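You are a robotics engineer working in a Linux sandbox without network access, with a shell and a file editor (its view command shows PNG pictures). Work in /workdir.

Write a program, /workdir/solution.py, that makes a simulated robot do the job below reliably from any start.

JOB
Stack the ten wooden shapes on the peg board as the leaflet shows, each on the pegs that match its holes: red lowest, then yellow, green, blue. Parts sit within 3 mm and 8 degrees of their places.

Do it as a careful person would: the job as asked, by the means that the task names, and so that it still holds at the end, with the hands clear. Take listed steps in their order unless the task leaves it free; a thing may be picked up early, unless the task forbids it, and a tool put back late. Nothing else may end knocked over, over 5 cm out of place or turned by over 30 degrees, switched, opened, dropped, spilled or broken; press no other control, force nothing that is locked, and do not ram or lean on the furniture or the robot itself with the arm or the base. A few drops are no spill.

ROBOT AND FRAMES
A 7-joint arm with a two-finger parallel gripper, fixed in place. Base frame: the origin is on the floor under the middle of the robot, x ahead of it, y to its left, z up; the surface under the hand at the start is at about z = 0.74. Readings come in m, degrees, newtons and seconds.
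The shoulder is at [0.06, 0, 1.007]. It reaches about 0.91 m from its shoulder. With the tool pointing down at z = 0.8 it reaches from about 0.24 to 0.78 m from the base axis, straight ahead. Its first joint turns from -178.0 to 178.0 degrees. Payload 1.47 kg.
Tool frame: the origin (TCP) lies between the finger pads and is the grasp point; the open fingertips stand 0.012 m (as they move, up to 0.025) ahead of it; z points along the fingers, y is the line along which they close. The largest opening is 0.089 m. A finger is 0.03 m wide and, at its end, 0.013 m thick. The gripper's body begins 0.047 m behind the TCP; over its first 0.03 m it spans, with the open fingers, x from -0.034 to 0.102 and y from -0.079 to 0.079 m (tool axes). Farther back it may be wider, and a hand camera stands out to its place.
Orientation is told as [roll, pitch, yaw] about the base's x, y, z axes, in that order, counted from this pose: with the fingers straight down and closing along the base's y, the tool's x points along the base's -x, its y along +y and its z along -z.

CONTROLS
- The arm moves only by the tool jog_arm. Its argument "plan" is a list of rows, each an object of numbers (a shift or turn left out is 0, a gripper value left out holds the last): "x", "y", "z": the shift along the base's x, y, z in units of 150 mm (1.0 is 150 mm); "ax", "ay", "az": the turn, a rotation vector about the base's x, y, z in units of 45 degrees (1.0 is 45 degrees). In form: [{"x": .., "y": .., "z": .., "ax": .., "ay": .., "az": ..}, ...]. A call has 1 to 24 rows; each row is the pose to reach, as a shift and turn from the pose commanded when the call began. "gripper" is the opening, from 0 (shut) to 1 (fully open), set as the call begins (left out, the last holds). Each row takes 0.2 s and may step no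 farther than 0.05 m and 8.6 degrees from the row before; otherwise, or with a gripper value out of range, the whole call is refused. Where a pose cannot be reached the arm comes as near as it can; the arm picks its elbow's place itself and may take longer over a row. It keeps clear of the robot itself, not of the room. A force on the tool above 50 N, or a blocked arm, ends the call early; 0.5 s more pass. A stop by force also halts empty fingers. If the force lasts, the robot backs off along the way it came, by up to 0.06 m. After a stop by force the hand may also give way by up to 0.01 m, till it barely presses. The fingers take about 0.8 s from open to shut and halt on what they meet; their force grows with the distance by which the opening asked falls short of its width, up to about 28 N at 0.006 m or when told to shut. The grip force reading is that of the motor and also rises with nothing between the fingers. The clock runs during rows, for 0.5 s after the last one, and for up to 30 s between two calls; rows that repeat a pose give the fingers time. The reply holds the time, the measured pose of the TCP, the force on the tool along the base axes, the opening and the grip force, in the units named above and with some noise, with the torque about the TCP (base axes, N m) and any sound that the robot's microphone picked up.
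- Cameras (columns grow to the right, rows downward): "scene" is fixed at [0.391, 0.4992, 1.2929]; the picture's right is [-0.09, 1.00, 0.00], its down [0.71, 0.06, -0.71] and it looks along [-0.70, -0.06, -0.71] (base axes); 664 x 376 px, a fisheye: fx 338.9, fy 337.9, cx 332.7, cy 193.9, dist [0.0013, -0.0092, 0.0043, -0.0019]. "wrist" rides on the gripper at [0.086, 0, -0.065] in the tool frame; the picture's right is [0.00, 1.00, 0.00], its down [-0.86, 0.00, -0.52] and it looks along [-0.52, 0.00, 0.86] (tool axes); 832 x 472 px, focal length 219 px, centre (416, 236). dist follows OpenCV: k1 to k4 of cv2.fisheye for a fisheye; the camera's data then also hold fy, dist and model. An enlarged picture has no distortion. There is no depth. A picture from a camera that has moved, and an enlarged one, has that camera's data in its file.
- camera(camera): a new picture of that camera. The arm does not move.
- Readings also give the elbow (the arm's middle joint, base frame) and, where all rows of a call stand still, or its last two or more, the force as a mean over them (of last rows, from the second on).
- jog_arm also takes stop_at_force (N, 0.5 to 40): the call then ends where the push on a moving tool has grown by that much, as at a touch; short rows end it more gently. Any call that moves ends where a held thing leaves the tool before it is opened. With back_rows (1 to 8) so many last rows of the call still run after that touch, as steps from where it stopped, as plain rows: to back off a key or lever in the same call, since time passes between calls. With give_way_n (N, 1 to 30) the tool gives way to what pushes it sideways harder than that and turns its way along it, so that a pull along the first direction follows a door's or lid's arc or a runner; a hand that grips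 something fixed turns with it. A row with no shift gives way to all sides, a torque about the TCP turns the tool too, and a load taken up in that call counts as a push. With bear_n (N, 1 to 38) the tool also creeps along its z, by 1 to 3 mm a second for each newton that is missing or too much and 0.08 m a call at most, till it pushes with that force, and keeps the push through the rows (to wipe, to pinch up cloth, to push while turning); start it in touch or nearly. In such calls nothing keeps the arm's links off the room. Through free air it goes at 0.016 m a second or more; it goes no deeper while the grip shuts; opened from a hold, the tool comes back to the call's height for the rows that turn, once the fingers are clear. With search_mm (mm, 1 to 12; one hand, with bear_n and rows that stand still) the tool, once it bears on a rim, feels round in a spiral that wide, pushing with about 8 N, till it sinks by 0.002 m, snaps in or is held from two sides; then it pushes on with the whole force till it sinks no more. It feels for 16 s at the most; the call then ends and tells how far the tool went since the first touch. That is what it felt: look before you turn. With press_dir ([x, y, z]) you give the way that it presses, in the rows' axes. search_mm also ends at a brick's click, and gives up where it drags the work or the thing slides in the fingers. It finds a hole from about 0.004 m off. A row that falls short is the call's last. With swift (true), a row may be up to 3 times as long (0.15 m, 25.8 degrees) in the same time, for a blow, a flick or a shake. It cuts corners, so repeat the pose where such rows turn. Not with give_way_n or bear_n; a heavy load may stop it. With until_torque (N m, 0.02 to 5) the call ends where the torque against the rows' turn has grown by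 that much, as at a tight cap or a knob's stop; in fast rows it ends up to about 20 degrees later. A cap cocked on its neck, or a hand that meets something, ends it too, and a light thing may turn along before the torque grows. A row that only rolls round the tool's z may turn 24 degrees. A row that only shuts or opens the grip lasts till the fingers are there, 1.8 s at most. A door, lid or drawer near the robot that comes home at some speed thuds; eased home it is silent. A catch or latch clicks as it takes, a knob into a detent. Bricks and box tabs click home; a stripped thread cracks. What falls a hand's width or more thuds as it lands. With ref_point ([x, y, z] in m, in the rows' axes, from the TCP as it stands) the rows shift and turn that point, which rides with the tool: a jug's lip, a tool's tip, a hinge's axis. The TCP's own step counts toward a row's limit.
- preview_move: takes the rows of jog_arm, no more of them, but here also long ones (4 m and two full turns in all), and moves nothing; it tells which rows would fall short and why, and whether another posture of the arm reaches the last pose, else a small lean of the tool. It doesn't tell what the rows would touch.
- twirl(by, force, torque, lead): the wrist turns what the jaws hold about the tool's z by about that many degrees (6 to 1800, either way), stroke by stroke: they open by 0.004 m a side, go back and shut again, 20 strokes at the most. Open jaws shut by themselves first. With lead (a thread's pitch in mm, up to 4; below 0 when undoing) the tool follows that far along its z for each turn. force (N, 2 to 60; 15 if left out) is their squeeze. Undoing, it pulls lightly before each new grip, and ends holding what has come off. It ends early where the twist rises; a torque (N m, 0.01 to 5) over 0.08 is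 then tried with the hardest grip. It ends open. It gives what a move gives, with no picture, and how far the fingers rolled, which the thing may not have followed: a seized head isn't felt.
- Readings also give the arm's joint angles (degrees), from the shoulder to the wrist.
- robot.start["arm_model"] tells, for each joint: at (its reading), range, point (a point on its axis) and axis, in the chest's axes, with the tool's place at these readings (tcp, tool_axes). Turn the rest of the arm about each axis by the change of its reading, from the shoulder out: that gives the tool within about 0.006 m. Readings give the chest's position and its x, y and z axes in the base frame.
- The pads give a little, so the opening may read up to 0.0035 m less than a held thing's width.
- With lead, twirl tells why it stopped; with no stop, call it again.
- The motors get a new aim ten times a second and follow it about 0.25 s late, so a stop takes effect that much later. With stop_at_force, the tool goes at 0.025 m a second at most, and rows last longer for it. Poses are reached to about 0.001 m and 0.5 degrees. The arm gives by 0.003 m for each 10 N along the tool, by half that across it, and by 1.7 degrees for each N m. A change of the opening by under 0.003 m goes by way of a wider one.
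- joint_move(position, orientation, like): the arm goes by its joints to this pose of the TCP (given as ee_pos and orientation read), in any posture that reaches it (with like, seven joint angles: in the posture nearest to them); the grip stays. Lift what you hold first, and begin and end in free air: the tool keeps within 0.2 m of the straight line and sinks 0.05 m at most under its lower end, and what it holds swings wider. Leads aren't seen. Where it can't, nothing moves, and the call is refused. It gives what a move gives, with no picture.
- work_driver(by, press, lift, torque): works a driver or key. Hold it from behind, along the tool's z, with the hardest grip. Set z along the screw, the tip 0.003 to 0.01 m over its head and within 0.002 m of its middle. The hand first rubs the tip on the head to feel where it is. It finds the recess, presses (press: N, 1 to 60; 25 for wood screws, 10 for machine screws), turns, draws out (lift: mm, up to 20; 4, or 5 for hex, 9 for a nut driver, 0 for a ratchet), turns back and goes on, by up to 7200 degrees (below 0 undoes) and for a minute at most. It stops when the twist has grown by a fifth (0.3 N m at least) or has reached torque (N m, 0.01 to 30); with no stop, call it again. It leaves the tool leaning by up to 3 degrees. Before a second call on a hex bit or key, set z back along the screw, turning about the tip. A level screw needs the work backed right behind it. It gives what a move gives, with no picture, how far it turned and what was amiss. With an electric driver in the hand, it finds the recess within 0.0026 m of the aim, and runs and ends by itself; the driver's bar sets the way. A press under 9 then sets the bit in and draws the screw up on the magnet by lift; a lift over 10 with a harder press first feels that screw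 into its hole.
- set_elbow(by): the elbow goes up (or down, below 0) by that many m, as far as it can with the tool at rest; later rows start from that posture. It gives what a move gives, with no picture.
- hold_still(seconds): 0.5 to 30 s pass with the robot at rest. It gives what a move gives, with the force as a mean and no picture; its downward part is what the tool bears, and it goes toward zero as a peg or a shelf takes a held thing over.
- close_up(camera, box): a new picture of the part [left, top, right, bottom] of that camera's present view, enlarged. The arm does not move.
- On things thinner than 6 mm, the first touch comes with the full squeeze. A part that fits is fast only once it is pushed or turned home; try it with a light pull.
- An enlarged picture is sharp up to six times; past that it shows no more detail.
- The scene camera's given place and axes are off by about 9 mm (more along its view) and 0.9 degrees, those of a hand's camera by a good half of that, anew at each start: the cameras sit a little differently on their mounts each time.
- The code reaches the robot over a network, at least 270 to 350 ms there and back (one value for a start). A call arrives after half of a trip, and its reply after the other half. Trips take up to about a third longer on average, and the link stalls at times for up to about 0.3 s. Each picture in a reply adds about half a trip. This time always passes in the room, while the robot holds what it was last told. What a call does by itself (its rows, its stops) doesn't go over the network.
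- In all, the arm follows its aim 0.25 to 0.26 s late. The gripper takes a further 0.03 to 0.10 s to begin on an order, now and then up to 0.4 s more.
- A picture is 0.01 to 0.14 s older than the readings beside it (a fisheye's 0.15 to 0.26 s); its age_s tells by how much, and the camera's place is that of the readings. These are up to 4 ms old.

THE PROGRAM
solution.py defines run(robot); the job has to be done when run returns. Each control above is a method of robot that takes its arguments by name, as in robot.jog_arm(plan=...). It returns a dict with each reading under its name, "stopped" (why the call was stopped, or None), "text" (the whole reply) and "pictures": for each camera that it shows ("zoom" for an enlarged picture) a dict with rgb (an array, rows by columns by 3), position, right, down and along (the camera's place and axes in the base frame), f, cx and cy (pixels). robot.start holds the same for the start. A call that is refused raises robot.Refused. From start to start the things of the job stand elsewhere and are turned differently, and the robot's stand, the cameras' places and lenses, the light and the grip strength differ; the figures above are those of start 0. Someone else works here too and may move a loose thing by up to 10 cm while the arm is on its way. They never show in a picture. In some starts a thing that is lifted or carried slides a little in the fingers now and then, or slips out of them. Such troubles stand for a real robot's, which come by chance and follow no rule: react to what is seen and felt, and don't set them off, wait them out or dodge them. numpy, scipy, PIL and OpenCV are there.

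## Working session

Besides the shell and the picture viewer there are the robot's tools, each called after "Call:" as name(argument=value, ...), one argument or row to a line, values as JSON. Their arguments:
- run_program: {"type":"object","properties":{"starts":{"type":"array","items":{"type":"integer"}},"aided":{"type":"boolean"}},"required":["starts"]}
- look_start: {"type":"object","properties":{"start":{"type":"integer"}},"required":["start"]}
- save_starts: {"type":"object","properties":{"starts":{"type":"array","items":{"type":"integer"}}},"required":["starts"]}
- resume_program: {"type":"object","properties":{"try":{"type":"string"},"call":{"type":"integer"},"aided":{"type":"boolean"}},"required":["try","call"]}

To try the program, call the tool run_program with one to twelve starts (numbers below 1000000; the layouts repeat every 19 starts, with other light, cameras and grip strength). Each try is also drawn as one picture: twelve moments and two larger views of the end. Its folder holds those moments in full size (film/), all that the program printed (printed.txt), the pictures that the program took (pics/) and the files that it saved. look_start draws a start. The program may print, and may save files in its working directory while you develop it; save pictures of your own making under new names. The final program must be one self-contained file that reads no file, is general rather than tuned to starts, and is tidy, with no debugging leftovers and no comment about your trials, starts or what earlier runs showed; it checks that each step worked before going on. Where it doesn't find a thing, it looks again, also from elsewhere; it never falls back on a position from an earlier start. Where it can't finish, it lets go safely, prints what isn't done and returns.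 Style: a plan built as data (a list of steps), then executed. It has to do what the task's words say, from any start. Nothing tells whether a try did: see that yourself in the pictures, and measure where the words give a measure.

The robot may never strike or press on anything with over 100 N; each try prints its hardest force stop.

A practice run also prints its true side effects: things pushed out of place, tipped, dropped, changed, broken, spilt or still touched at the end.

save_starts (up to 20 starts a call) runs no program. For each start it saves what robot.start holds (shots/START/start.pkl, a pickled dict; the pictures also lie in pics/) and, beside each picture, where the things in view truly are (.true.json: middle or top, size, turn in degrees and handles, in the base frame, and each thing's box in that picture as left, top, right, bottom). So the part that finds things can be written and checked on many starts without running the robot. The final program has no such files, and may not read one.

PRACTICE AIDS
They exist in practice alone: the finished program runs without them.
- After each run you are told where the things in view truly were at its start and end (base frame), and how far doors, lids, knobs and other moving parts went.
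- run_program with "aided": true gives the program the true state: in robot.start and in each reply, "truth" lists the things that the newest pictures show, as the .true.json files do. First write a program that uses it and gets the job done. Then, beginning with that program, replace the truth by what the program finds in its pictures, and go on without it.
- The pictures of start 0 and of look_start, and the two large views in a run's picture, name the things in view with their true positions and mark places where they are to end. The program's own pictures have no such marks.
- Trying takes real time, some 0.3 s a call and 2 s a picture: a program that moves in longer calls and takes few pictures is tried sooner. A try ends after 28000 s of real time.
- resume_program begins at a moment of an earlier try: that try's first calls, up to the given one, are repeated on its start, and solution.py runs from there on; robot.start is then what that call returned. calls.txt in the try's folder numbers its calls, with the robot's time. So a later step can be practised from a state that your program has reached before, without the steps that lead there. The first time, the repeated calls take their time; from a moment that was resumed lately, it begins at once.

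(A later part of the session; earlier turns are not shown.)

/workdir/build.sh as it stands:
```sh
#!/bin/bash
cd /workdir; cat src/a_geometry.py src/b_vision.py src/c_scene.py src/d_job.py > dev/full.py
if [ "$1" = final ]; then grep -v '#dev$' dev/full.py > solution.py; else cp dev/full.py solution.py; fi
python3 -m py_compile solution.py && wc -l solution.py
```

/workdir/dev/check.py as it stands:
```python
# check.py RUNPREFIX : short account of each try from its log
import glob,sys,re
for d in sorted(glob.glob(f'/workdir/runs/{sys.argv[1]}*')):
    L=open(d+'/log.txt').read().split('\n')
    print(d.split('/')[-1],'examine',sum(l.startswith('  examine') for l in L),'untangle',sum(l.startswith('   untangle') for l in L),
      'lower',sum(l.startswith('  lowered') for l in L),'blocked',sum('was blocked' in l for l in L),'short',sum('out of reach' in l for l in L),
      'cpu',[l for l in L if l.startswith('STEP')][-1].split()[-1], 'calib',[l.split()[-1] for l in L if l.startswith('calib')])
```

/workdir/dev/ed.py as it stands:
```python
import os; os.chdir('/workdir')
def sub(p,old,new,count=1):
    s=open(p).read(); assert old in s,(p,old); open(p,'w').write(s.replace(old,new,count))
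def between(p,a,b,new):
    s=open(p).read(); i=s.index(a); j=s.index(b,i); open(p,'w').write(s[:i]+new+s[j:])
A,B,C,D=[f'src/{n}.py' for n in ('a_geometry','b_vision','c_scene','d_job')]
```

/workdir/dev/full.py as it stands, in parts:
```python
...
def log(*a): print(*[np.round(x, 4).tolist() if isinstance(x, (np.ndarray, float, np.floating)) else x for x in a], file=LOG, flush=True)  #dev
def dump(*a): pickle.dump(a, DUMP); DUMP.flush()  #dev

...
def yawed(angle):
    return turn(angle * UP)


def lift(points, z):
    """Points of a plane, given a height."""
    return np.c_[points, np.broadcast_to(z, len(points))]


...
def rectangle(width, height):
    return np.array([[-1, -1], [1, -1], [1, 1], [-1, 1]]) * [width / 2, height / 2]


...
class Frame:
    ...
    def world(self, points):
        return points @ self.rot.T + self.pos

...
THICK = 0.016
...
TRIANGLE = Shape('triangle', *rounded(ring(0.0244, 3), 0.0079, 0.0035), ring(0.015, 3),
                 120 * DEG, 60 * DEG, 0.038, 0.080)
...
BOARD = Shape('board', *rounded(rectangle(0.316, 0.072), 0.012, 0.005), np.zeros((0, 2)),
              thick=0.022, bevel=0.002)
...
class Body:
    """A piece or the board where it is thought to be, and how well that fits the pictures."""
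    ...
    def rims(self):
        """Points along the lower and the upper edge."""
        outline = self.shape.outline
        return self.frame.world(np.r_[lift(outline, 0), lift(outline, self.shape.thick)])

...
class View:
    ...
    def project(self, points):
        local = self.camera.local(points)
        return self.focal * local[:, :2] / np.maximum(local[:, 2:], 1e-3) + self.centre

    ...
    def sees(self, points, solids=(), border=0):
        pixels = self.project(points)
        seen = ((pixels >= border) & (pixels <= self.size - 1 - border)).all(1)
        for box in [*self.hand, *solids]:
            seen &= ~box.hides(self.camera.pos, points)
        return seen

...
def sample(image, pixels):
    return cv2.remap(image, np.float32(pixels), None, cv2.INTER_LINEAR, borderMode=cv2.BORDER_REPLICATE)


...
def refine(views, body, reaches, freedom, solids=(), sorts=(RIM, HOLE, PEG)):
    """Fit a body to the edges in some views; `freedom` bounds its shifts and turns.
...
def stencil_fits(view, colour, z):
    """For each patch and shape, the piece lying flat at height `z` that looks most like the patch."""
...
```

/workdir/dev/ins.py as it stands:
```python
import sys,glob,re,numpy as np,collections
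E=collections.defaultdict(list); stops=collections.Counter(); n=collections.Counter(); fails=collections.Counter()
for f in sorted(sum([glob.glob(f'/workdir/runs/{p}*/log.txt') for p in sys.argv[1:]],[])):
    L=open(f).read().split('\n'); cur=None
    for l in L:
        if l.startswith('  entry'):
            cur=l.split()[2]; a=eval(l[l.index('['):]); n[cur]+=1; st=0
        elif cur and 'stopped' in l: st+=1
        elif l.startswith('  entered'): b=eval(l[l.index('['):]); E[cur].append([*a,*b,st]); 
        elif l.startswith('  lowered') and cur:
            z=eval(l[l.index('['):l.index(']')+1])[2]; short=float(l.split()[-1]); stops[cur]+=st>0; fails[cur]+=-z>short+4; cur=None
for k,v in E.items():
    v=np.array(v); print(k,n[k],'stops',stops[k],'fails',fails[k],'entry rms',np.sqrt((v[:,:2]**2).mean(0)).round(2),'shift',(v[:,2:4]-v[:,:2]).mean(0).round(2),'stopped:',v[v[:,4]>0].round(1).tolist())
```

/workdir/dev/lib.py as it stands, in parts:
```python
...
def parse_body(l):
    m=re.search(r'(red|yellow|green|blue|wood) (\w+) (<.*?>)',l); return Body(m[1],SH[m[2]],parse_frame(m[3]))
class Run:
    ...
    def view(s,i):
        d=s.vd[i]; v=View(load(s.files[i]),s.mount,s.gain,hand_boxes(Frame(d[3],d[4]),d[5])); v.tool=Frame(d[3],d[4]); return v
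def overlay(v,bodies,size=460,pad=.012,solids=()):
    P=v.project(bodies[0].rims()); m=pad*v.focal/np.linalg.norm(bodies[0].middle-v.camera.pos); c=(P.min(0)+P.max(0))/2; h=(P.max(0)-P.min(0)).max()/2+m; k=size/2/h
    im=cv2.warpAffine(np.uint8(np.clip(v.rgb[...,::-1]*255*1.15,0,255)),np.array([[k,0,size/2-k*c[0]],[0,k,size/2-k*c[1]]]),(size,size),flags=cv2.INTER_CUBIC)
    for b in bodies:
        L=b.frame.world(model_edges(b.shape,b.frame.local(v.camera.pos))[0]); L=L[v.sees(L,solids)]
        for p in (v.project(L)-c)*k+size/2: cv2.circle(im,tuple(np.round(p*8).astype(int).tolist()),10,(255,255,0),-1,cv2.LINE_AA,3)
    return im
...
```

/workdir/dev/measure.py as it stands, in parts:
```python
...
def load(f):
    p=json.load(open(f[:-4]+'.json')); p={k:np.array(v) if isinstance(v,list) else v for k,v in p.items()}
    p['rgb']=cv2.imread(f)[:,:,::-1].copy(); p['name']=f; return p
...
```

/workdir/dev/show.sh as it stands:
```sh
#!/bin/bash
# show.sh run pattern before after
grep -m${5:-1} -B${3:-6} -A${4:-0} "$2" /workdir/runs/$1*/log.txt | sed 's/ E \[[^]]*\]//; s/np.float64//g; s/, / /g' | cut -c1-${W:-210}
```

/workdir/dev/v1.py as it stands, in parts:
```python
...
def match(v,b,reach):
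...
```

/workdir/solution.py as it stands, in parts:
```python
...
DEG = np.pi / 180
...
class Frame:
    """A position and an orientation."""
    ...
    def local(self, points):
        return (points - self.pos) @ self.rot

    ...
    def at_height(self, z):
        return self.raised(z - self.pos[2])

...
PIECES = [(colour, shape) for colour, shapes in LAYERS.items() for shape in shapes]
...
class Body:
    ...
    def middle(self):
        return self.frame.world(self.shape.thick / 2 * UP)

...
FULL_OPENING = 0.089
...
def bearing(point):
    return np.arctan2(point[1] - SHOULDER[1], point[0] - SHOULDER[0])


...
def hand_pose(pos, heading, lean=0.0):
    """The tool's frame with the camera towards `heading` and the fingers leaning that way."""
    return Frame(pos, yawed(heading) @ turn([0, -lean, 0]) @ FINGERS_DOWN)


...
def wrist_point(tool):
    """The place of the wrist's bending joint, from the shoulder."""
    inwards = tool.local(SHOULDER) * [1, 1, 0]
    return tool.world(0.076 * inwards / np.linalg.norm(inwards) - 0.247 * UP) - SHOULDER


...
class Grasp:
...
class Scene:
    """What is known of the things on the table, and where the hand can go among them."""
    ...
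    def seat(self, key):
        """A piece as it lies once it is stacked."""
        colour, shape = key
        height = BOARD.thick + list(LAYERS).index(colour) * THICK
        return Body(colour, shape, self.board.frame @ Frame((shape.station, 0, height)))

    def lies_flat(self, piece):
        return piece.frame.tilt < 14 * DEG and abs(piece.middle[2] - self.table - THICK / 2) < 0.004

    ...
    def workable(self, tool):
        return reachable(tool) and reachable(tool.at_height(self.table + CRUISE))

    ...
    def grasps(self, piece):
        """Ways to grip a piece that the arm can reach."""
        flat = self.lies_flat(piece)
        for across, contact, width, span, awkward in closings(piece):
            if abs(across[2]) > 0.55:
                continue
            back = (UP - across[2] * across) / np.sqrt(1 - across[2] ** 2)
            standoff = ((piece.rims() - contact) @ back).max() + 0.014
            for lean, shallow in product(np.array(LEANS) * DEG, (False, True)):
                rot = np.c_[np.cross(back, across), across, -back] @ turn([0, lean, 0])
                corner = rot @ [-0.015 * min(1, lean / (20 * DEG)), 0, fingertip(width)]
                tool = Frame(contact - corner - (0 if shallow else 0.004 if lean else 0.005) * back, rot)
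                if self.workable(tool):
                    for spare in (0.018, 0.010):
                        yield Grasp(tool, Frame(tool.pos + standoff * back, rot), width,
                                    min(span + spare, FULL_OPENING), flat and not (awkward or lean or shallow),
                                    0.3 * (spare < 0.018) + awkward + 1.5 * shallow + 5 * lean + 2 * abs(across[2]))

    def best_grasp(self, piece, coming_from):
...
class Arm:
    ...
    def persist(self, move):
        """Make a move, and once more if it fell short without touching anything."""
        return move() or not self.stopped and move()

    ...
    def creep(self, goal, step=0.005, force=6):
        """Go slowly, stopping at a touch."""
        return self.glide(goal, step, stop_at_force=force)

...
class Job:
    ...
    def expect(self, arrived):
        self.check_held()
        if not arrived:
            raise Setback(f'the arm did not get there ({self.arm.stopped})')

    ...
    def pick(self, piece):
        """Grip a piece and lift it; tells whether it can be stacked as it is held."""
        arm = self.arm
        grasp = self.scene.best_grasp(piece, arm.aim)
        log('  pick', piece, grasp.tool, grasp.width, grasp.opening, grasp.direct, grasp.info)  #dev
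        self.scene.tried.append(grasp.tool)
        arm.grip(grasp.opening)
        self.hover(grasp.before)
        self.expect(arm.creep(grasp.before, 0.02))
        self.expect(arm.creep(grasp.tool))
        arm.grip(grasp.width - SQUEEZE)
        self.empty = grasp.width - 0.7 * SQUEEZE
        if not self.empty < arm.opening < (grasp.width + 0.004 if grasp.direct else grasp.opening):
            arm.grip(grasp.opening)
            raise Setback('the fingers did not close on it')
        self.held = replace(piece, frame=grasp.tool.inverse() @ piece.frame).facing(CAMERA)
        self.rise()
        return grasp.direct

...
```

```bash
cd /workdir && python3 dev/check.py 019; python3 dev/ins.py 019 | tail -8; W=215 dev/show.sh 019_start52 "did not get there" 8 3 1; grep -B3 "SETBACK.*slipped" runs/019_start56/log.txt | sed 's/ E \[[^]]*\]//; s/, / /g; s/J \[[^]]*\]//' | cut -c1-190; python3 - <<'EOF'
import cv2,glob,numpy as np
ims=[]
for n in (51,57):
    f=sorted(glob.glob(f'/workdir/runs/019_start{n}/pics/*.png'))[-4:]
    for g in f[1:]:
        im=cv2.imread(g); ims.append(cv2.resize(im,(int(im.shape[1]*300/im.shape[0]),300))[:, :420] if im.shape[1]*300/im.shape[0]>=420 else cv2.copyMakeBorder(cv2.resize(im,(int(im.shape[1]*300/im.shape[0]),300)),0,0,0,420-int(im.shape[1]*300/im.shape[0]),cv2.BORDER_CONSTANT))
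cv2.imwrite('/workdir/dev/a.png',np.vstack([np.hstack(ims[:3]),np.hstack(ims[3:])]))
EOF
```

```text
019_start50 examine 1 untangle 0 lower 10 blocked 0 short 0 cpu 115 calib ['0.1062']
019_start51 examine 1 untangle 0 lower 10 blocked 0 short 0 cpu 112 calib ['0.1314']
019_start52 examine 1 untangle 0 lower 11 blocked 0 short 0 cpu 119 calib ['0.0955']
019_start53 examine 0 untangle 0 lower 10 blocked 0 short 0 cpu 95 calib ['0.241']
019_start54 examine 0 untangle 0 lower 11 blocked 0 short 0 cpu 101 calib ['0.0932']
019_start55 examine 1 untangle 0 lower 11 blocked 0 short 0 cpu 103 calib ['0.1438']
019_start56 examine 4 untangle 2 lower 10 blocked 0 short 0 cpu 130 calib ['0.1524']
019_start57 examine 0 untangle 0 lower 12 blocked 0 short 0 cpu 93 calib ['0.209']
019_start58 examine 0 untangle 0 lower 10 blocked 0 short 0 cpu 98 calib ['0.187']
019_start59 examine 0 untangle 0 lower 10 blocked 0 short 0 cpu 103 calib ['0.1399']
circle 10 stops 0 fails 0 entry rms [0.62 0.45] shift [ 0.24 -0.11] stopped: []
oblong 20 stops 1 fails 0 entry rms [0.58 0.67] shift [ 0.04 -0.07] stopped: [[0.0, 0.3, 0.9, 0.7, 1.0]]
triangle 33 stops 5 fails 3 entry rms [0.64 0.63] shift [0.18 0.1 ] stopped: [[0.7, -0.1, 0.6, -0.3, 1.0], [0.5, -1.0, 0.7, -0.3, 1.0]]
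square 42 stops 4 fails 2 entry rms [0.52 0.56] shift [ 0.17 -0.09] stopped: [[-0.0, -0.0, 0.0, -0.0, 1.0], [0.9, -0.0, 0.8, 0.2, 1.0]]
STEP stack the green triangle 528.9 95
   jog 534.5 11 {} <[600.1 236.9 886.3] [-179.8 0.1 81.2]> err [1.5 5.9 1.4] 0.2 F [0.4 0.4 0.3] w 0.0642 0.0 J [39 29 -19 94 10 60 -64]  
   jog 535.5 1 {} <[598.3 229.0 884.6] [180.0 0.0 81.2]> err [-0.3 -2.0 -0.3] 0.0 F [1.5 0.0 -0.1] w 0.0642 0.1 J [39 28 -19 95 10 59 -65]  
  see ['gt 0.91 0.605,0.230']
  pick green triangle <[605.2 229.7 739.9] [-0.0 0.0 81.4]> s=0.91 [0.98 1.0] <[599.2 230.7 765.1] [180.0 0.0 81.4]> 0.0524 0.0704 True [1.5449 0.05 0.0813 58.1896]
   jog 539.3 1 {'gripper': 0.7910112359550564} <[598.3 229.2 884.4] [180.0 0.1 81.2]> err [-0.2 -1.2 -0.4] 0.1 F [0.6 -0.2 -0.2] w 0.0708 0.1 J [39 28 -19 95 10 59 -65]  
   jog 540.4 1 {} <[599.2 227.6 884.8] [180.0 0.1 81.2]> err [0.0 -3.1 -0.1] 0.2 F [-0.1 0.5 0.3] w 0.0708 0.1 J [39 28 -19 95 10 59 -65]  
   jog 545.1 5 {'stop_at_force': 6} <[595.7 225.6 787.3] [180.0 0.1 81.2]> err [-3.5 -5.1 0.2] 0.2 F [0.3 -0.5 0.0] w 0.0708 0.0 J [39 36 -18 100 14 46 -68]  
SETBACK green triangle the arm did not get there (None)
   jog 547.3 7 {} <[598.8 227.5 884.7] [180.0 0.1 81.2]> err [3.1 1.9 -0.2] 0.0 F [-0.7 0.0 0.4] w 0.0708 0.0 J [39 28 -19 95 10 59 -65]  
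  see ['gt 0.90 0.605,0.230']
   jog 550.2 7 {} <[550.0 291.3 909.1] [179.8 0.1 130.7]> err [-1.1 1.7 -0.8] 0.3 F [-0.9 0.5 -0.6] w 0.0708 0.0 J [40 22 -11 98 5 60 -103]  
   jog 289.0 5 {'stop_at_force': 6} <[139.8 644.5 765.4] [-180.0 -0.1 134.5]> err [0.4 0.4 0.2] 0.3 F [0.6 -0.2 0.6] w 0.0696 0.2   
   jog 290.9 1 {'gripper': 0.49662921348314604} <[140.0 644.4 765.2] [-180.0 -0.1 134.5]> err [0.5 0.2 -0.1] 0.3 F [0.1 -0.2 0.2] w 0.0519 27.7   
   jog 293.3 8 {} <[139.3 643.8 884.1] [-180.0 -0.1 134.5]> err [-0.3 -0.5 -0.9] 0.3 F [0.4 0.4 -1.3] w 0.0416 0.1   
SETBACK red square it slipped out of the fingers
--
   jog 463.9 5 {'stop_at_force': 6} <[508.3 89.1 765.5] [-179.9 0.2 53.7]> err [0.7 -0.8 0.3] 0.4 F [-0.2 -0.5 -0.3] w 0.0693 0.0   
   jog 465.9 1 {'gripper': 0.49662921348314604} <[508.3 89.1 765.7] [180.0 0.1 53.7]> err [0.5 -0.6 0.4] 0.4 F [-0.3 1.1 0.3] w 0.0521 27.6   
   jog 468.4 8 {} <[508.6 89.1 875.2] [179.9 -0.1 53.7]> err [0.7 -0.4 -9.8] 0.4 F [-0.4 -0.9 0.3] w 0.0446 0.0  stopped in row 8: the held thing left the tool; the commanded pose is now the
SETBACK yellow square it slipped out of the fingers
--
   jog 593.6 5 {'stop_at_force': 6} <[583.4 261.7 765.0] [179.8 0.1 -42.3]> err [-0.1 1.2 -0.2] 0.4 F [-0.6 -0.5 0.4] w 0.0697 0.1   
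   jog 595.6 1 {'gripper': 0.49662921348314615} <[583.5 261.7 765.2] [179.9 0.1 -42.3]> err [0.0 0.8 0.0] 0.4 F [0.8 -0.2 -0.4] w 0.0519 27.7   
   jog 598.6 8 {} <[585.2 260.0 885.8] [180.0 0.0 -42.3]> err [1.7 -1.1 0.8] 0.4 F [-0.9 0.4 0.1] w 0.0444 0.1  stopped in row 8: the held thing left the tool; the commanded pose is now the 
SETBACK green square it slipped out of the fingers
--
   jog 672.0 5 {'stop_at_force': 6} <[502.5 502.0 764.4] [179.8 0.2 -58.8]> err [0.2 -1.0 -0.8] 0.3 F [0.7 0.1 0.0] w 0.0707 0.2   
   jog 673.9 1 {'gripper': 0.49662921348314615} <[502.5 502.0 764.8] [179.8 0.2 -58.8]> err [0.1 -0.7 -0.2] 0.3 F [-0.2 0.2 0.0] w 0.0523 27.4   
   jog 677.0 9 {} <[502.2 502.7 885.1] [179.9 0.3 -58.8]> err [-0.2 0.2 0.1] 0.3 F [-0.7 0.6 0.4] w 0.047 0.0  stopped in row 9: the held thing left the tool; the commanded pose is now the m
SETBACK blue square it slipped out of the fingers
```

View /workdir/dev/a.png

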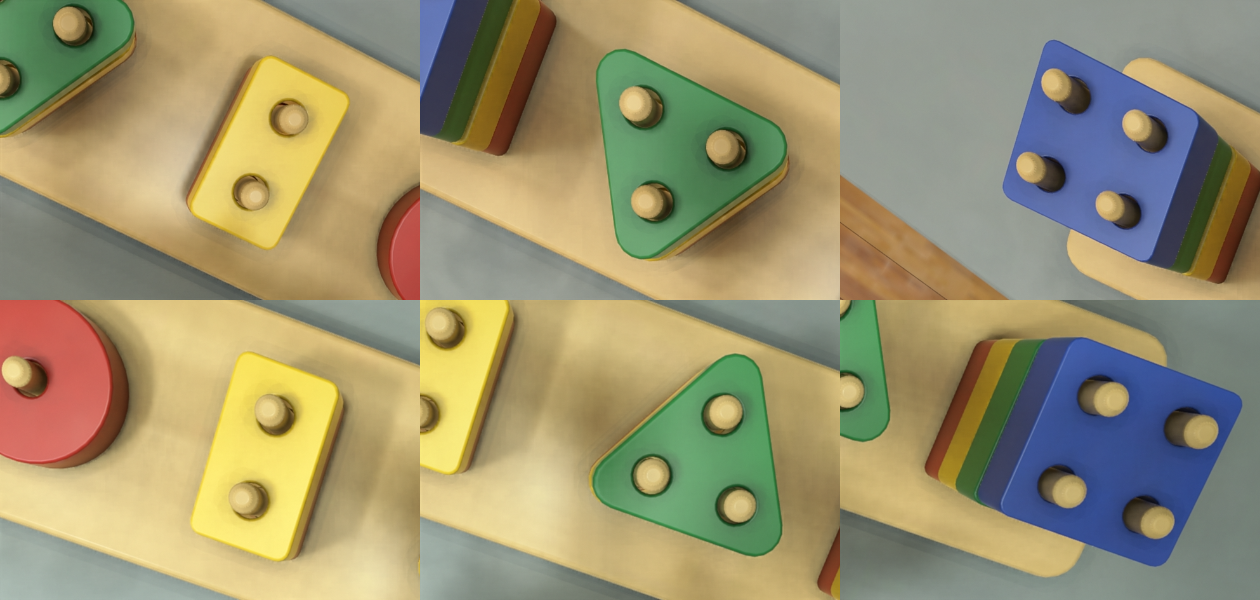

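```bash
cd /workdir && grep -A16 "STEP stack the green triangle" runs/019_start52/log.txt | grep jog | sed 's/, / /g' | cut -c1-200; grep -B3 "STEP stack the green triangle" runs/019_start52/log.txt | grep jog| sed 's/, / /g' | cut -c1-200
cat > dev/t5.py <<'EOF'
import glob,re,numpy as np
rows=[]
for f in sorted(glob.glob('/workdir/runs/01[349]*/log.txt')):
    for l in open(f):
        m=re.match(r'   jog (\S+) (\d+) (\{.*?\}) <\[(.*?)\] .*?err \[(.*?)\] (\S+) F \[(.*?)\].* J \[(.*?)\] E \[(.*?)\] (.*)',l)
        if m and not m[10].strip():
            g=lambda s:np.array([float(x) for x in s.split(',')])
            e=g(m[5]); rows.append((np.linalg.norm(e),f.split('/')[3],m[1],m[2],m[3],g(m[4]).round(),e,g(m[8]),g(m[9])))
E=np.array([r[0] for r in rows]); print(len(E),np.percentile(E,[50,90,99,99.9]).round(1))
for r in sorted(rows,key=lambda r:-r[0])[:14]: print(*[x.tolist() if isinstance(x,np.ndarray) else x for x in r[1:]])
EOF
python3 dev/t5.py | sed 's/\.0,/,/g; s/, / /g'
```

```text
   jog 534.5 11 {} <[600.1 236.9 886.3] [-179.8 0.1 81.2]> err [1.5 5.9 1.4] 0.2 F [0.4 0.4 0.3] w 0.0642 0.0 J [39 29 -19 94 10 60 -64] E [0.22 0.1 1.24]  
   jog 535.5 1 {} <[598.3 229.0 884.6] [180.0 0.0 81.2]> err [-0.3 -2.0 -0.3] 0.0 F [1.5 0.0 -0.1] w 0.0642 0.1 J [39 28 -19 95 10 59 -65] E [0.21 0.1 1.24]  
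   jog 539.3 1 {'gripper': 0.7910112359550564} <[598.3 229.2 884.4] [180.0 0.1 81.2]> err [-0.2 -1.2 -0.4] 0.1 F [0.6 -0.2 -0.2] w 0.0708 0.1 J [39 28 -19 95 10 59 -65] E [0.21 0.1 1.24]  
   jog 540.4 1 {} <[599.2 227.6 884.8] [180.0 0.1 81.2]> err [0.0 -3.1 -0.1] 0.2 F [-0.1 0.5 0.3] w 0.0708 0.1 J [39 28 -19 95 10 59 -65] E [0.21 0.1 1.24]  
   jog 545.1 5 {'stop_at_force': 6} <[595.7 225.6 787.3] [180.0 0.1 81.2]> err [-3.5 -5.1 0.2] 0.2 F [0.3 -0.5 0.0] w 0.0708 0.0 J [39 36 -18 100 14 46 -68] E [0.23 0.12 1.22]  
   jog 547.3 7 {} <[598.8 227.5 884.7] [180.0 0.1 81.2]> err [3.1 1.9 -0.2] 0.0 F [-0.7 0.0 0.4] w 0.0708 0.0 J [39 28 -19 95 10 59 -65] E [0.21 0.1 1.24]  
   jog 550.2 7 {} <[550.0 291.3 909.1] [179.8 0.1 130.7]> err [-1.1 1.7 -0.8] 0.3 F [-0.9 0.5 -0.6] w 0.0708 0.0 J [40 22 -11 98 5 60 -103] E [0.19 0.1 1.26]  
   jog 554.5 14 {} <[551.5 291.4 908.4] [179.8 -0.1 30.6]> err [0.4 1.8 -1.5] 0.2 F [0.3 0.3 -0.3] w 0.0708 0.1 J [52 24 -25 97 11 61 -7] E [0.18 0.12 1.26]  
   jog 559.7 18 {} <[551.2 289.2 908.8] [179.6 -0.1 -69.5]> err [0.1 -0.4 -1.1] 0.4 F [0.0 1.1 0.3] w 0.0708 0.0 J [61 27 -36 97 17 63 89] E [0.17 0.13 1.25]  
   jog 528.9 6 {} <[276.2 381.2 884.7] [179.8 -0.2 139.0]> err [1.9 -0.9 -0.2] 0.2 F [-0.9 -0.8 0.2] w 0.0642 0.0 J [59 0 1 131 0 48 -79] E [0.09 0.05 1.3]  
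4992 [1.  2.1 3.8 6.2]
013_start32 620.8 2 {} [13 587 878.0] [0.4 -0.8 -7.0] [84 28 13 95 -7 58 40.0] [0.07 0.19 1.24]
013_start32 619.5 4 {'stop_at_force': 10} [12 588 858.0] [-0 -0.1 6.7] [84 30 13 96 -8 56 41.0] [0.07 0.19 1.24]
013_start32 605.6 9 {} [18 588 887.0] [5.9 1.7 2.4] [70 30 30 94 -16 60 -44.0] [0.1 0.19 1.24]
019_start55 296.7 6 {'stop_at_force': 10} [370 622 860.0] [1.6 0.8 6.2] [62 55 2 53 -2 73 -60.0] [0.18 0.24 1.13]
019_start52 534.5 11 {} [600 237 886.0] [1.5 5.9 1.4] [39 29 -19 94 10 60 -64.0] [0.22 0.1 1.24]
019_start52 545.1 5 {'stop_at_force': 6} [596 226 787.0] [-3.5 -5.1 0.2] [39 36 -18 100 14 46 -68.0] [0.23 0.12 1.22]
019_start51 211.2 6 {'stop_at_force': 10} [83 536 843.0] [-0.9 0.8 6.0] [65 23 25 111 -13 49 -52.0] [0.11 0.15 1.26]
019_start51 212.9 4 {'stop_at_force': 10} [82 536 831.0] [-0.1 0 -5.8] [65 24 25 111 -14 47 -52.0] [0.11 0.16 1.25]
013_start32 611.3 12 {} [8 586 883.0] [-4.9 -1.7 -2.2] [84 28 13 94 -7 59 40.0] [0.07 0.18 1.24]
019_start51 421.0 12 {'stop_at_force': 4} [193 634 771.0] [-2.8 3.6 3.0] [57 51 16 81 25 52 -106.0] [0.19 0.23 1.15]
019_start51 577.3 15 {} [15 584 886.0] [2.6 -4.7 0.7] [101 27 -8 95 4 58 34.0] [0.03 0.17 1.25]
019_start55 298.4 4 {'stop_at_force': 10} [369 622 848.0] [-0.6 -0.1 -5.2] [62 55 2 54 -2 71 -60.0] [0.18 0.24 1.13]
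014_start48 47.7 16 {} [-52 717 885.0] [3.9 3.4 0.5] [102 54 5 52 -25 68 80.0] [0 0.26 1.13]
019_start51 215.5 9 {'stop_at_force': 10} [84 537 788.0] [0.9 0.6 -5.0] [66 29 23 112 -16 42 -50.0] [0.12 0.18 1.24]
```

```bash
cd /workdir && cat > dev/t6.py <<'EOF'
import json,glob,re,numpy as np
for n in range(19):
    T={}
    for f in glob.glob(f'/workdir/shots/{n}/pics/*.true.json'):
        for t in json.load(open(f))['things']: T[t['name']]=t
    b=T['peg board']; c=np.array(b['centre'][:2])-[.06,0]; a=np.radians(b['yaw']); d=np.array([np.cos(a),np.sin(a)])
    L=T.get('shape stacker leaflet')
    s=f"{n:2d} r {np.hypot(*c):.3f} bearing {np.degrees(np.arctan2(c[1],c[0])):5.0f} yaw {b['yaw']:5.0f} stations {[round(float(np.hypot(*(c+k*d))),3) for k in (-.126,-.046,.038,.126)]}"
    if L:
        l=np.array(L['centre'][:2])-[.06,0]; y=np.radians(L['yaw']); R=np.array([[np.cos(y),np.sin(y)],[-np.sin(y),np.cos(y)]])
        s+=f" | leaflet yaw {L['yaw']} board-leaflet yaw {(b['yaw']-L['yaw']+90)%180-90:.0f} board in leaflet frame {(R@(c-l)).round(2)} shoulder {(R@-l).round(2)}"
    print(s)
EOF
python3 dev/t6.py
```

```text
 0 r 0.527 bearing    61 yaw   -49 stations [0.582, 0.544, 0.515, 0.498]
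 1 r 0.456 bearing    64 yaw   126 stations [0.412, 0.436, 0.475, 0.526]
 2 r 0.547 bearing    67 yaw   133 stations [0.509, 0.53, 0.563, 0.609]
 3 r 0.404 bearing    66 yaw   -37 stations [0.449, 0.417, 0.397, 0.396]
 4 r 0.404 bearing    22 yaw   -91 stations [0.468, 0.424, 0.39, 0.372]
 5 r 0.457 bearing    59 yaw   -36 stations [0.485, 0.464, 0.456, 0.463]
 6 r 0.485 bearing    72 yaw   121 stations [0.413, 0.456, 0.511, 0.576]
 7 r 0.412 bearing    39 yaw    80 stations [0.327, 0.378, 0.441, 0.514] | leaflet yaw -94.0 board-leaflet yaw -6 board in leaflet frame [-0.02 -0.45] shoulder [ 0.26 -0.75]
 8 r 0.485 bearing    75 yaw   130 stations [0.425, 0.46, 0.507, 0.566]
 9 r 0.425 bearing    34 yaw   -45 stations [0.42, 0.419, 0.434, 0.466]
10 r 0.511 bearing    72 yaw   -44 stations [0.578, 0.533, 0.495, 0.469] | leaflet yaw -45.0 board-leaflet yaw 1 board in leaflet frame [ 0.07 -0.41] shoulder [ 0.3  -0.86]
11 r 0.405 bearing    62 yaw   -56 stations [0.477, 0.429, 0.389, 0.364]
12 r 0.412 bearing    56 yaw   136 stations [0.41, 0.407, 0.421, 0.451]
13 r 0.524 bearing    84 yaw   149 stations [0.486, 0.507, 0.541, 0.588]
14 r 0.483 bearing    76 yaw   -41 stations [0.551, 0.505, 0.467, 0.44]
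15 r 0.437 bearing    73 yaw   -45 stations [0.508, 0.46, 0.421, 0.395]
16 r 0.428 bearing    77 yaw   -60 stations [0.527, 0.462, 0.401, 0.346]
17 r 0.588 bearing    69 yaw    34 stations [0.49, 0.551, 0.619, 0.694]
18 r 0.466 bearing    58 yaw   -37 stations [0.493, 0.472, 0.465, 0.473]
```

```bash
cd /workdir && cat > dev/e8.py <<'EOF'
from ed import *
sub(C,'''        flat = self.lies_flat(piece)
        for across''','''        flat, seat = self.lies_flat(piece), self.seat(piece.key).middle
        most_lean = 0 if self.workable(hand_pose(seat, bearing(seat), -2 * DEG)) else 21 * DEG    # for stacking
        for across''')
sub(C,'''                    for spare in (0.018, 0.010):
                        yield Grasp(tool, Frame(tool.pos + standoff * back, rot), width,
                                    min(span + spare, FULL_OPENING), flat and not (awkward or lean or shallow),
                                    0.3 * (spare < 0.018) + awkward + 1.5 * shallow + 5 * lean + 2 * abs(across[2]))
''','''                    direct = flat and lean <= most_lean and not (awkward or shallow)
                    cost = awkward + 1.5 * shallow + 5 * lean + 2 * abs(across[2])
                    for spare, tight in ((0.018, 0.0), (0.010, 0.3)):
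                        yield Grasp(tool, Frame(tool.pos + standoff * back, rot), width,
                                    min(span + spare, FULL_OPENING), direct, cost + tight)
''')
sub(D,'''        self.expect(arm.creep(grasp.before, 0.02))
        self.expect(arm.creep(grasp.tool))
''','''        self.expect(arm.persist(lambda: arm.creep(grasp.before, 0.02)))
        self.expect(arm.persist(lambda: arm.creep(grasp.tool)))
''')
EOF
PYTHONPATH=dev python3 dev/e8.py; ./build.sh; cat >> solution.py <<'EOF'


plain_workable = Scene.workable
def narrowed(self, tool):
    near_board = self.board is not None and abs(self.board.frame.local(tool.pos)[1]) < 0.03 and abs(self.board.frame.local(tool.pos)[0]) < 0.17
    return plain_workable(self, tool) and not (near_board and np.linalg.norm(wrist_point(tool.at_height(0.885))) > LIMIT[0])
Scene.workable = narrowed
LIMIT = [0.636]
plain_locate = Job.locate
def locate(self):
    plain_locate(self)
    far = max(np.linalg.norm(wrist_point(hand_pose(np.r_[self.scene.seat(k).middle[:2], 0.885], 0.0))) for k in PIECES[:4])
    LIMIT[0] = far - 0.03
    log('LIMIT', LIMIT)
Job.locate = locate
EOF
python3 -m py_compile solution.py
```

```text
1501 solution.py
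```

Call:
run_program(
  starts=[17,16],
  aided=true,
)

```text
start 17: the program ran to its end; ended at 640 s after 294 calls; force stops 0; side effects: none; picture: runs/020_start17/film.png
truly, at the start (base frame, m): peg board middle [0.267, 0.55, 0.788], turned 34.0 degrees; wooden circle middle [0.139, 0.622, 0.748], turned -31.0 degrees; wooden oblong middle [0.491, 0.077, 0.748], turned -133.0 degrees; wooden oblong middle [0.455, 0.452, 0.748], turned 68.0 degrees; wooden triangle middle [0.604, 0.334, 0.748], turned -154.0 degrees; wooden triangle middle [-0.001, 0.661, 0.748], turned 1.0 degrees; wooden triangle middle [0.429, 0.352, 0.748], turned 60.0 degrees; wooden square middle [0.079, 0.789, 0.748], turned 110.0 degrees; wooden square middle [0.306, 0.409, 0.748], turned -61.0 degrees; wooden square middle [0.366, 0.289, 0.748], turned 42.0 degrees; wooden square middle [0.264, 0.297, 0.748], turned 55.0 degrees
truly, at the end (base frame, m): peg board middle [0.267, 0.55, 0.788], turned 34.0 degrees; wooden circle middle [0.162, 0.479, 0.771], turned -35.0 degrees; wooden oblong middle [0.229, 0.524, 0.771], turned -146.0 degrees; wooden oblong middle [0.228, 0.524, 0.787], turned 34.0 degrees; wooden triangle middle [0.304, 0.571, 0.771], turned -86.0 degrees; wooden triangle middle [0.294, 0.576, 0.787], turned 34.0 degrees; wooden triangle middle [0.296, 0.576, 0.803], turned 34.0 degrees; wooden square middle [0.371, 0.62, 0.771], turned 34.0 degrees; wooden square middle [0.372, 0.621, 0.787], turned -56.0 degrees; wooden square middle [0.37, 0.62, 0.803], turned 34.0 degrees; wooden square middle [0.371, 0.62, 0.819], turned 34.0 degrees; shape stacker leaflet middle [0.558, 0.721, 0.873], turned -47.0 degrees
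yellow triangle: it is not where it was seen
All ten shapes are stacked.

start 16: the program ran to its end; ended at 491 s after 250 calls; force stops 0; side effects: none; picture: runs/020_start16/film.png
truly, at the start (base frame, m): peg board middle [0.155, 0.417, 0.788], turned -60.0 degrees; wooden circle middle [0.194, 0.672, 0.748], turned 65.0 degrees; wooden oblong middle [0.341, 0.153, 0.748], turned -124.0 degrees; wooden oblong middle [0.332, 0.605, 0.748], turned 175.0 degrees; wooden triangle middle [0.451, 0.48, 0.748], turned 67.0 degrees; wooden triangle middle [0.19, 0.801, 0.748], turned 20.0 degrees; wooden triangle middle [0.377, 0.267, 0.748], turned 22.0 degrees; wooden square middle [-0.024, 0.695, 0.748], turned -176.0 degrees; wooden square middle [0.245, 0.543, 0.748], turned -115.0 degrees; wooden square middle [0.533, 0.382, 0.748], turned 8.0 degrees; wooden square middle [0.102, 0.694, 0.748], turned -44.0 degrees
truly, at the end (base frame, m): peg board middle [0.156, 0.416, 0.788], turned -60.0 degrees; wooden circle middle [0.093, 0.524, 0.771], turned 91.0 degrees; wooden oblong middle [0.133, 0.455, 0.771], turned -60.0 degrees; wooden oblong middle [0.133, 0.455, 0.787], turned 120.0 degrees; wooden triangle middle [0.169, 0.386, 0.771], turned 60.0 degrees; wooden triangle middle [0.169, 0.385, 0.787], turned 60.0 degrees; wooden triangle middle [0.169, 0.385, 0.803], turned 60.0 degrees; wooden square middle [0.218, 0.306, 0.771], turned -60.0 degrees; wooden square middle [0.218, 0.306, 0.787], turned -60.0 degrees; wooden square middle [0.218, 0.306, 0.803], turned -60.0 degrees; wooden square middle [0.219, 0.306, 0.819], turned 30.0 degrees
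All ten shapes are stacked.
```

```bash
cd /workdir && for r in 020_start17 020_start16; do grep -E "^  place|^  board|lowered" runs/$r/log.txt | grep -B1 -A2 "^  place.*\[-\?1[78][0-9.]*, -[12][0-9]" | grep -v '^--' | sed 's/, / /g; s/np.float64//g' | cut -c1-150 | head -16; done; grep -A40 "STEP stack the yellow triangle" runs/020_start17/log.txt | grep -vE "^   jog" | sed 's/, / /g' | cut -c1-220 | head -24
```

```text
  board wood board <[267.2 549.5 739.8] [-0.0 0.0 34.2]> s=0.88 [1.0 0.88] moved <[0.0 -0.5 -0.0] [0.0 0.0 -0.0]> [(1.88) (1.88)]
  place <[374.5 622.9 789.6] [-179.8 -11.6 34.1]> 0.007 0.074
  lowered red square [1.3627 0.1535 -6.74] 7.0
  board wood board <[267.2 549.5 739.8] [-0.0 0.0 34.2]> s=0.88 [1.0 0.88] moved <[0.0 0.0 -0.0] [-0.0 -0.0 0.0]> [(1.87) (1.88)]
  board wood board <[267.1 549.7 739.8] [0.0 0.0 34.1]> s=0.96 [0.98 0.96] moved <[0.0 0.1 -0.0] [-0.0 0.0 -0.0]> [(1.94) (1.76)]
  place <[375.6 623.4 806.8] [-179.9 -11.8 33.8]> 0.0007 0.058
  lowered yellow square [0.5059 -0.05 0.1396] 0.7
  board wood board <[267.0 549.6 739.8] [-0.0 0.0 34.2]> s=0.88 [0.99 0.88] moved <[-0.1 -0.1 -0.0] [-0.0 -0.0 0.0]> [(1.87) (1.86)]
  board wood board <[266.1 549.0 739.8] [0.0 0.0 34.2]> s=0.43 [0.84 0.43] moved <[-1.2 0.1 -0.0] [-0.0 0.0 0.0]> [(1.26) (1.27)]
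  place <[373.6 622.4 821.1] [179.8 -11.2 34.1]> 0.0007 0.042
  lowered green square [0.7069 -0.086 -1.6529] 0.7
  board wood board <[267.3 549.6 739.8] [-0.0 0.0 34.2]> s=0.91 [0.96 0.91] moved <[1.4 -0.2 -0.0] [-0.0 0.0 -0.0]> [(1.87) (1.87)]
  board wood board <[265.5 548.8 739.8] [-0.0 0.0 34.2]> s=0.29 [0.98 0.29] moved <[-2.0 0.3 0.0] [-0.0 0.0 0.0]> [(1.23) (1.27)]
  place <[373.5 621.9 837.8] [-179.8 -11.9 34.1]> 0.0007 0.026
  lowered blue square [1.4359 0.0614 -2.1254] 0.7
  board wood board <[267.2 549.5 739.8] [-0.0 0.0 34.2]> s=0.82 [1.0 0.82] moved <[1.8 -0.3 -0.0] [-0.0 -0.0 0.0]> [(1.82) (1.82)]
  board wood board <[155.2 414.7 739.0] [-0.0 -0.0 -59.9]> s=0.28 [1.0 0.28] moved <[0.6 0.5 0.0] [-0.0 0.0 -0.2]> [(1.28) (1.28)]
  place <[92.2 525.0 788.6] [179.8 -12.2 120.1]> 0.0007 0.026
  lowered red circle [1.5928 0.1047 -1.1292] 0.7
  board wood board <[155.5 414.2 739.0] [-0.0 -0.0 -59.8]> s=0.85 [1.0 0.85] moved <[0.6 0.0 0.0] [-0.0 0.0 0.1]> [(1.82) (1.85)]
STEP stack the yellow triangle 304.4 54
  see []
  see []
  see []
  see ['yt 0.85 -0.001,0.654']
  see ['yt 0.90 -0.001,0.654' 'bs 0.83 0.264,0.297']
  board wood board <[267.6 549.8 739.8] [-0.0 0.0 34.3]> s=0.10 [0.87 0.1] moved <[0.4 -0.1 -0.0] [-0.0 -0.0 0.2]> [np.float64(0.96) np.float64(0.96)]
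  board wood board <[268.3 548.8 739.8] [-0.0 0.0 34.8]> s=0.70 [0.7 0.82] moved <[0.4 -1.3 -0.0] [0.0 0.0 0.7]> [np.float64(1.5) np.float64(1.52)]
  board wood board <[269.4 549.7 739.8] [-0.0 0.0 34.3]> s=0.90 [0.95 0.9] moved <[1.4 0.1 -0.0] [0.0 0.0 -0.5]> [np.float64(1.85) np.float64(1.85)]
  examine [0.0038 0.6538 0.7598] 3 [yellow triangle <[-0.4 654.5 738.8] [0.0 0.0 -118.4]> s=0.75 []] 0 [-0.0004 0.6545 0.7468]
  see []
  see []
  see []
  see ['yt 0.86 -0.001,0.654']
  see ['yt 0.90 -0.001,0.655' 'bs 0.83 0.264,0.298']
  board wood board <[267.6 549.5 739.8] [-0.0 0.0 34.3]> s=0.12 [0.88 0.12] moved <[-1.6 0.8 -0.0] [-0.0 -0.0 0.0]> [np.float64(1.01) np.float64(1.01)]
  board wood board <[269.5 549.0 739.8] [-0.0 0.0 34.4]> s=0.77 [0.77 0.83] moved <[-0.3 -0.7 0.0] [0.0 -0.0 0.1]> [np.float64(1.6) np.float64(1.54)]
  board wood board <[269.0 549.9 739.8] [-0.0 0.0 34.3]> s=0.89 [0.92 0.89] moved <[0.1 1.0 -0.0] [-0.0 0.0 -0.1]> [np.float64(1.79) np.float64(1.81)]
  examine [0.0037 0.6537 0.7598] 3 [yellow triangle <[-0.2 654.4 738.8] [-0.1 0.2 120.5]> s=0.75 []] 0 [-0.0002 0.6544 0.7468]
  see []
  see []
  see []
  see ['yt 0.86 -0.001,0.654']
   elbow [0.1628 0.1734 1.2296]
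```

```bash
cd /workdir && cat > dev/t7.py <<'EOF'
from lib import *
r=Run('020_start17')
ims=[]
for i,d in enumerate(r.vd):
    if np.hypot(d[3][0]+0.001,d[3][1]-0.654)<0.03 and d[2]<300:
        v=r.view(i); print(i,v.tool,d[5])
        G=list(stencil_fits(v,'yellow',r.table)); print(G)
        b=Body('yellow',TRIANGLE,Frame((-.001,.654,r.table),yawed(1*DEG)))
        print(v.sees(b.rims()).mean(), refine([v],b,(0.003, 0.002, 0.0015), (0.01, 0.01, 0.01, 1e-6, 1e-6, 1)))
        ims=[cv2.resize(np.uint8(np.clip(v.rgb[...,::-1]*255,0,255)),(811,460)),overlay(v,[b])]
        px=v.project(b.middle[None]+[0.0,0.0,.008])[0].astype(int); print(v.hsv[px[1],px[0]])
        break
cv2.imwrite('dev/a.png',np.hstack(ims))
EOF
cd dev; python3 t7.py
```

```text
30 <[-0.0, 661.0, 885.4] [180.0, -0.1, 0.8]> 0.0685
[yellow oblong <[3.6, 655.0, 739.8] [0.0, 0.0, 40.0]> s=0.60 [], yellow triangle <[0.6, 655.0, 739.8] [0.0, 0.0, 0.0]> s=0.73 [], yellow square <[-3.9, 650.5, 739.8] [0.0, 0.0, 30.0]> s=0.58 []]
1.0 yellow triangle <[-0.8, 654.2, 739.4] [0.0, -0.0, 0.8]> s=0.67 [0.67, 1.0]
[39.938  0.503  0.865]
```

View /workdir/dev/a.png

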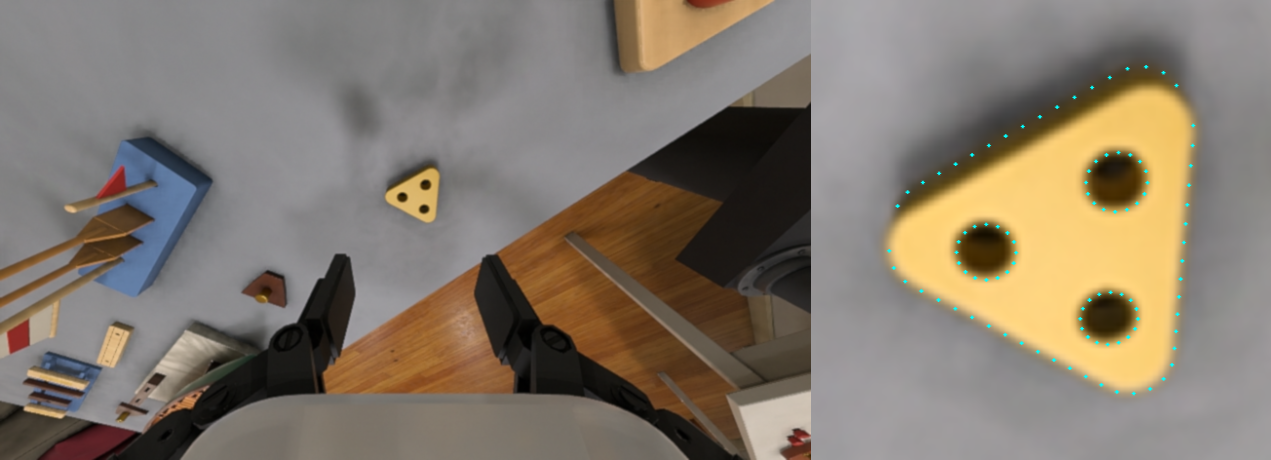

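```bash
cd /workdir && cat > dev/t8.py <<'EOF'
from lib import *
out=[]
for d in sorted(glob.glob('runs/01[0349]_*')+glob.glob('runs/020_*')+glob.glob('runs/008_*')):
    try: r=Run(d[5:]+'')
    except Exception as e: print(d,e); continue
    if r.d!=d or len(r.vd)!=len(r.files): print('skip',d,len(r.vd),len(r.files)); continue
    board=parse_body([l for l in r.log if l.startswith('  board')][0])
    first={}
    for l in r.log:
        if l.startswith('  pick'):
            b=parse_body(l); first.setdefault(b.key,b)
    for i,x in enumerate(r.vd):
        if x[2]>300: continue
        near=[b for b in first.values() if np.linalg.norm(b.middle[:2]-x[3][:2])<.02]
        if i>6 and not near: continue
        v=r.view(i)
        for b in (first.values() if i<=6 else near[:1]):
            P=b.frame.world(lift(b.shape.outline*0.0+ (b.shape.outline-0.0035*b.shape.normals),THICK))
            if v.sees(P,border=3).all() and np.linalg.norm(b.middle[:2]-v.camera.pos[:2])<.45:
                h=sample(v.hsv,v.project(P)[None])[0]; hh=(h[:,0]+180)%360-180 if b.colour=='red' else h[:,0]
                out.append((d[5:],i,b.colour,np.median(hh),np.median(h[:,1]),np.median(h[:,2])))
        P=board.frame.world(lift(BOARD.outline-0.008*BOARD.normals,BOARD.thick)); P=P[v.sees(P,border=3)]
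        if len(P)>60:
            h=sample(v.hsv,v.project(P)[None])[0]; out.append((d[5:],i,'wood',*np.median(h,0)))
pickle.dump(out,open('dev/col.pkl','wb'))
EOF
cd dev; python3 t8.py; cat > t9.py <<'EOF'
import pickle,numpy as np,cv2
o=pickle.load(open('/workdir/dev/col.pkl','rb'))
for c in ('red','yellow','green','blue','wood'):
    a=np.array([x[3:] for x in o if x[2]==c and x[4]>.15]); print(c,len(a),'hue',np.percentile(a[:,0],[.5,2,10,50,90,98,99.5]).round(),'sat',np.percentile(a[:,1],[.5,2,10,50,90,98]).round(2))
im=np.full((600,900,3),255,np.uint8)
for x in o:
    if x[2] in('yellow','wood'): cv2.circle(im,(int((x[3]-20)*20),int(600-x[4]*600)),2,(0,160,220) if x[2]=='yellow' else (90,40,20),-1)
cv2.rectangle(im,(360,0),(900,300),(0,0,255),1)
for h in range(20,65,5): cv2.putText(im,str(h),((h-20)*20,595),0,.5,(0,0,0))
cv2.imwrite('/workdir/dev/a.png',im)
EOF
python3 t9.py
```

```text
red 697 hue [1. 2. 3. 4. 5. 5. 5.] sat [0.45 0.5  0.61 0.72 0.77 0.79]
yellow 532 hue [40. 41. 43. 44. 46. 47. 49.] sat [0.52 0.53 0.62 0.75 0.82 0.85]
green 339 hue [124. 125. 126. 129. 131. 131. 132.] sat [0.26 0.31 0.42 0.52 0.58 0.6 ]
blue 200 hue [227. 227. 228. 228. 230. 231. 231.] sat [0.38 0.39 0.44 0.58 0.63 0.64]
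wood 470 hue [32. 33. 33. 34. 35. 37. 46.] sat [0.33 0.37 0.41 0.44 0.48 0.49]
```

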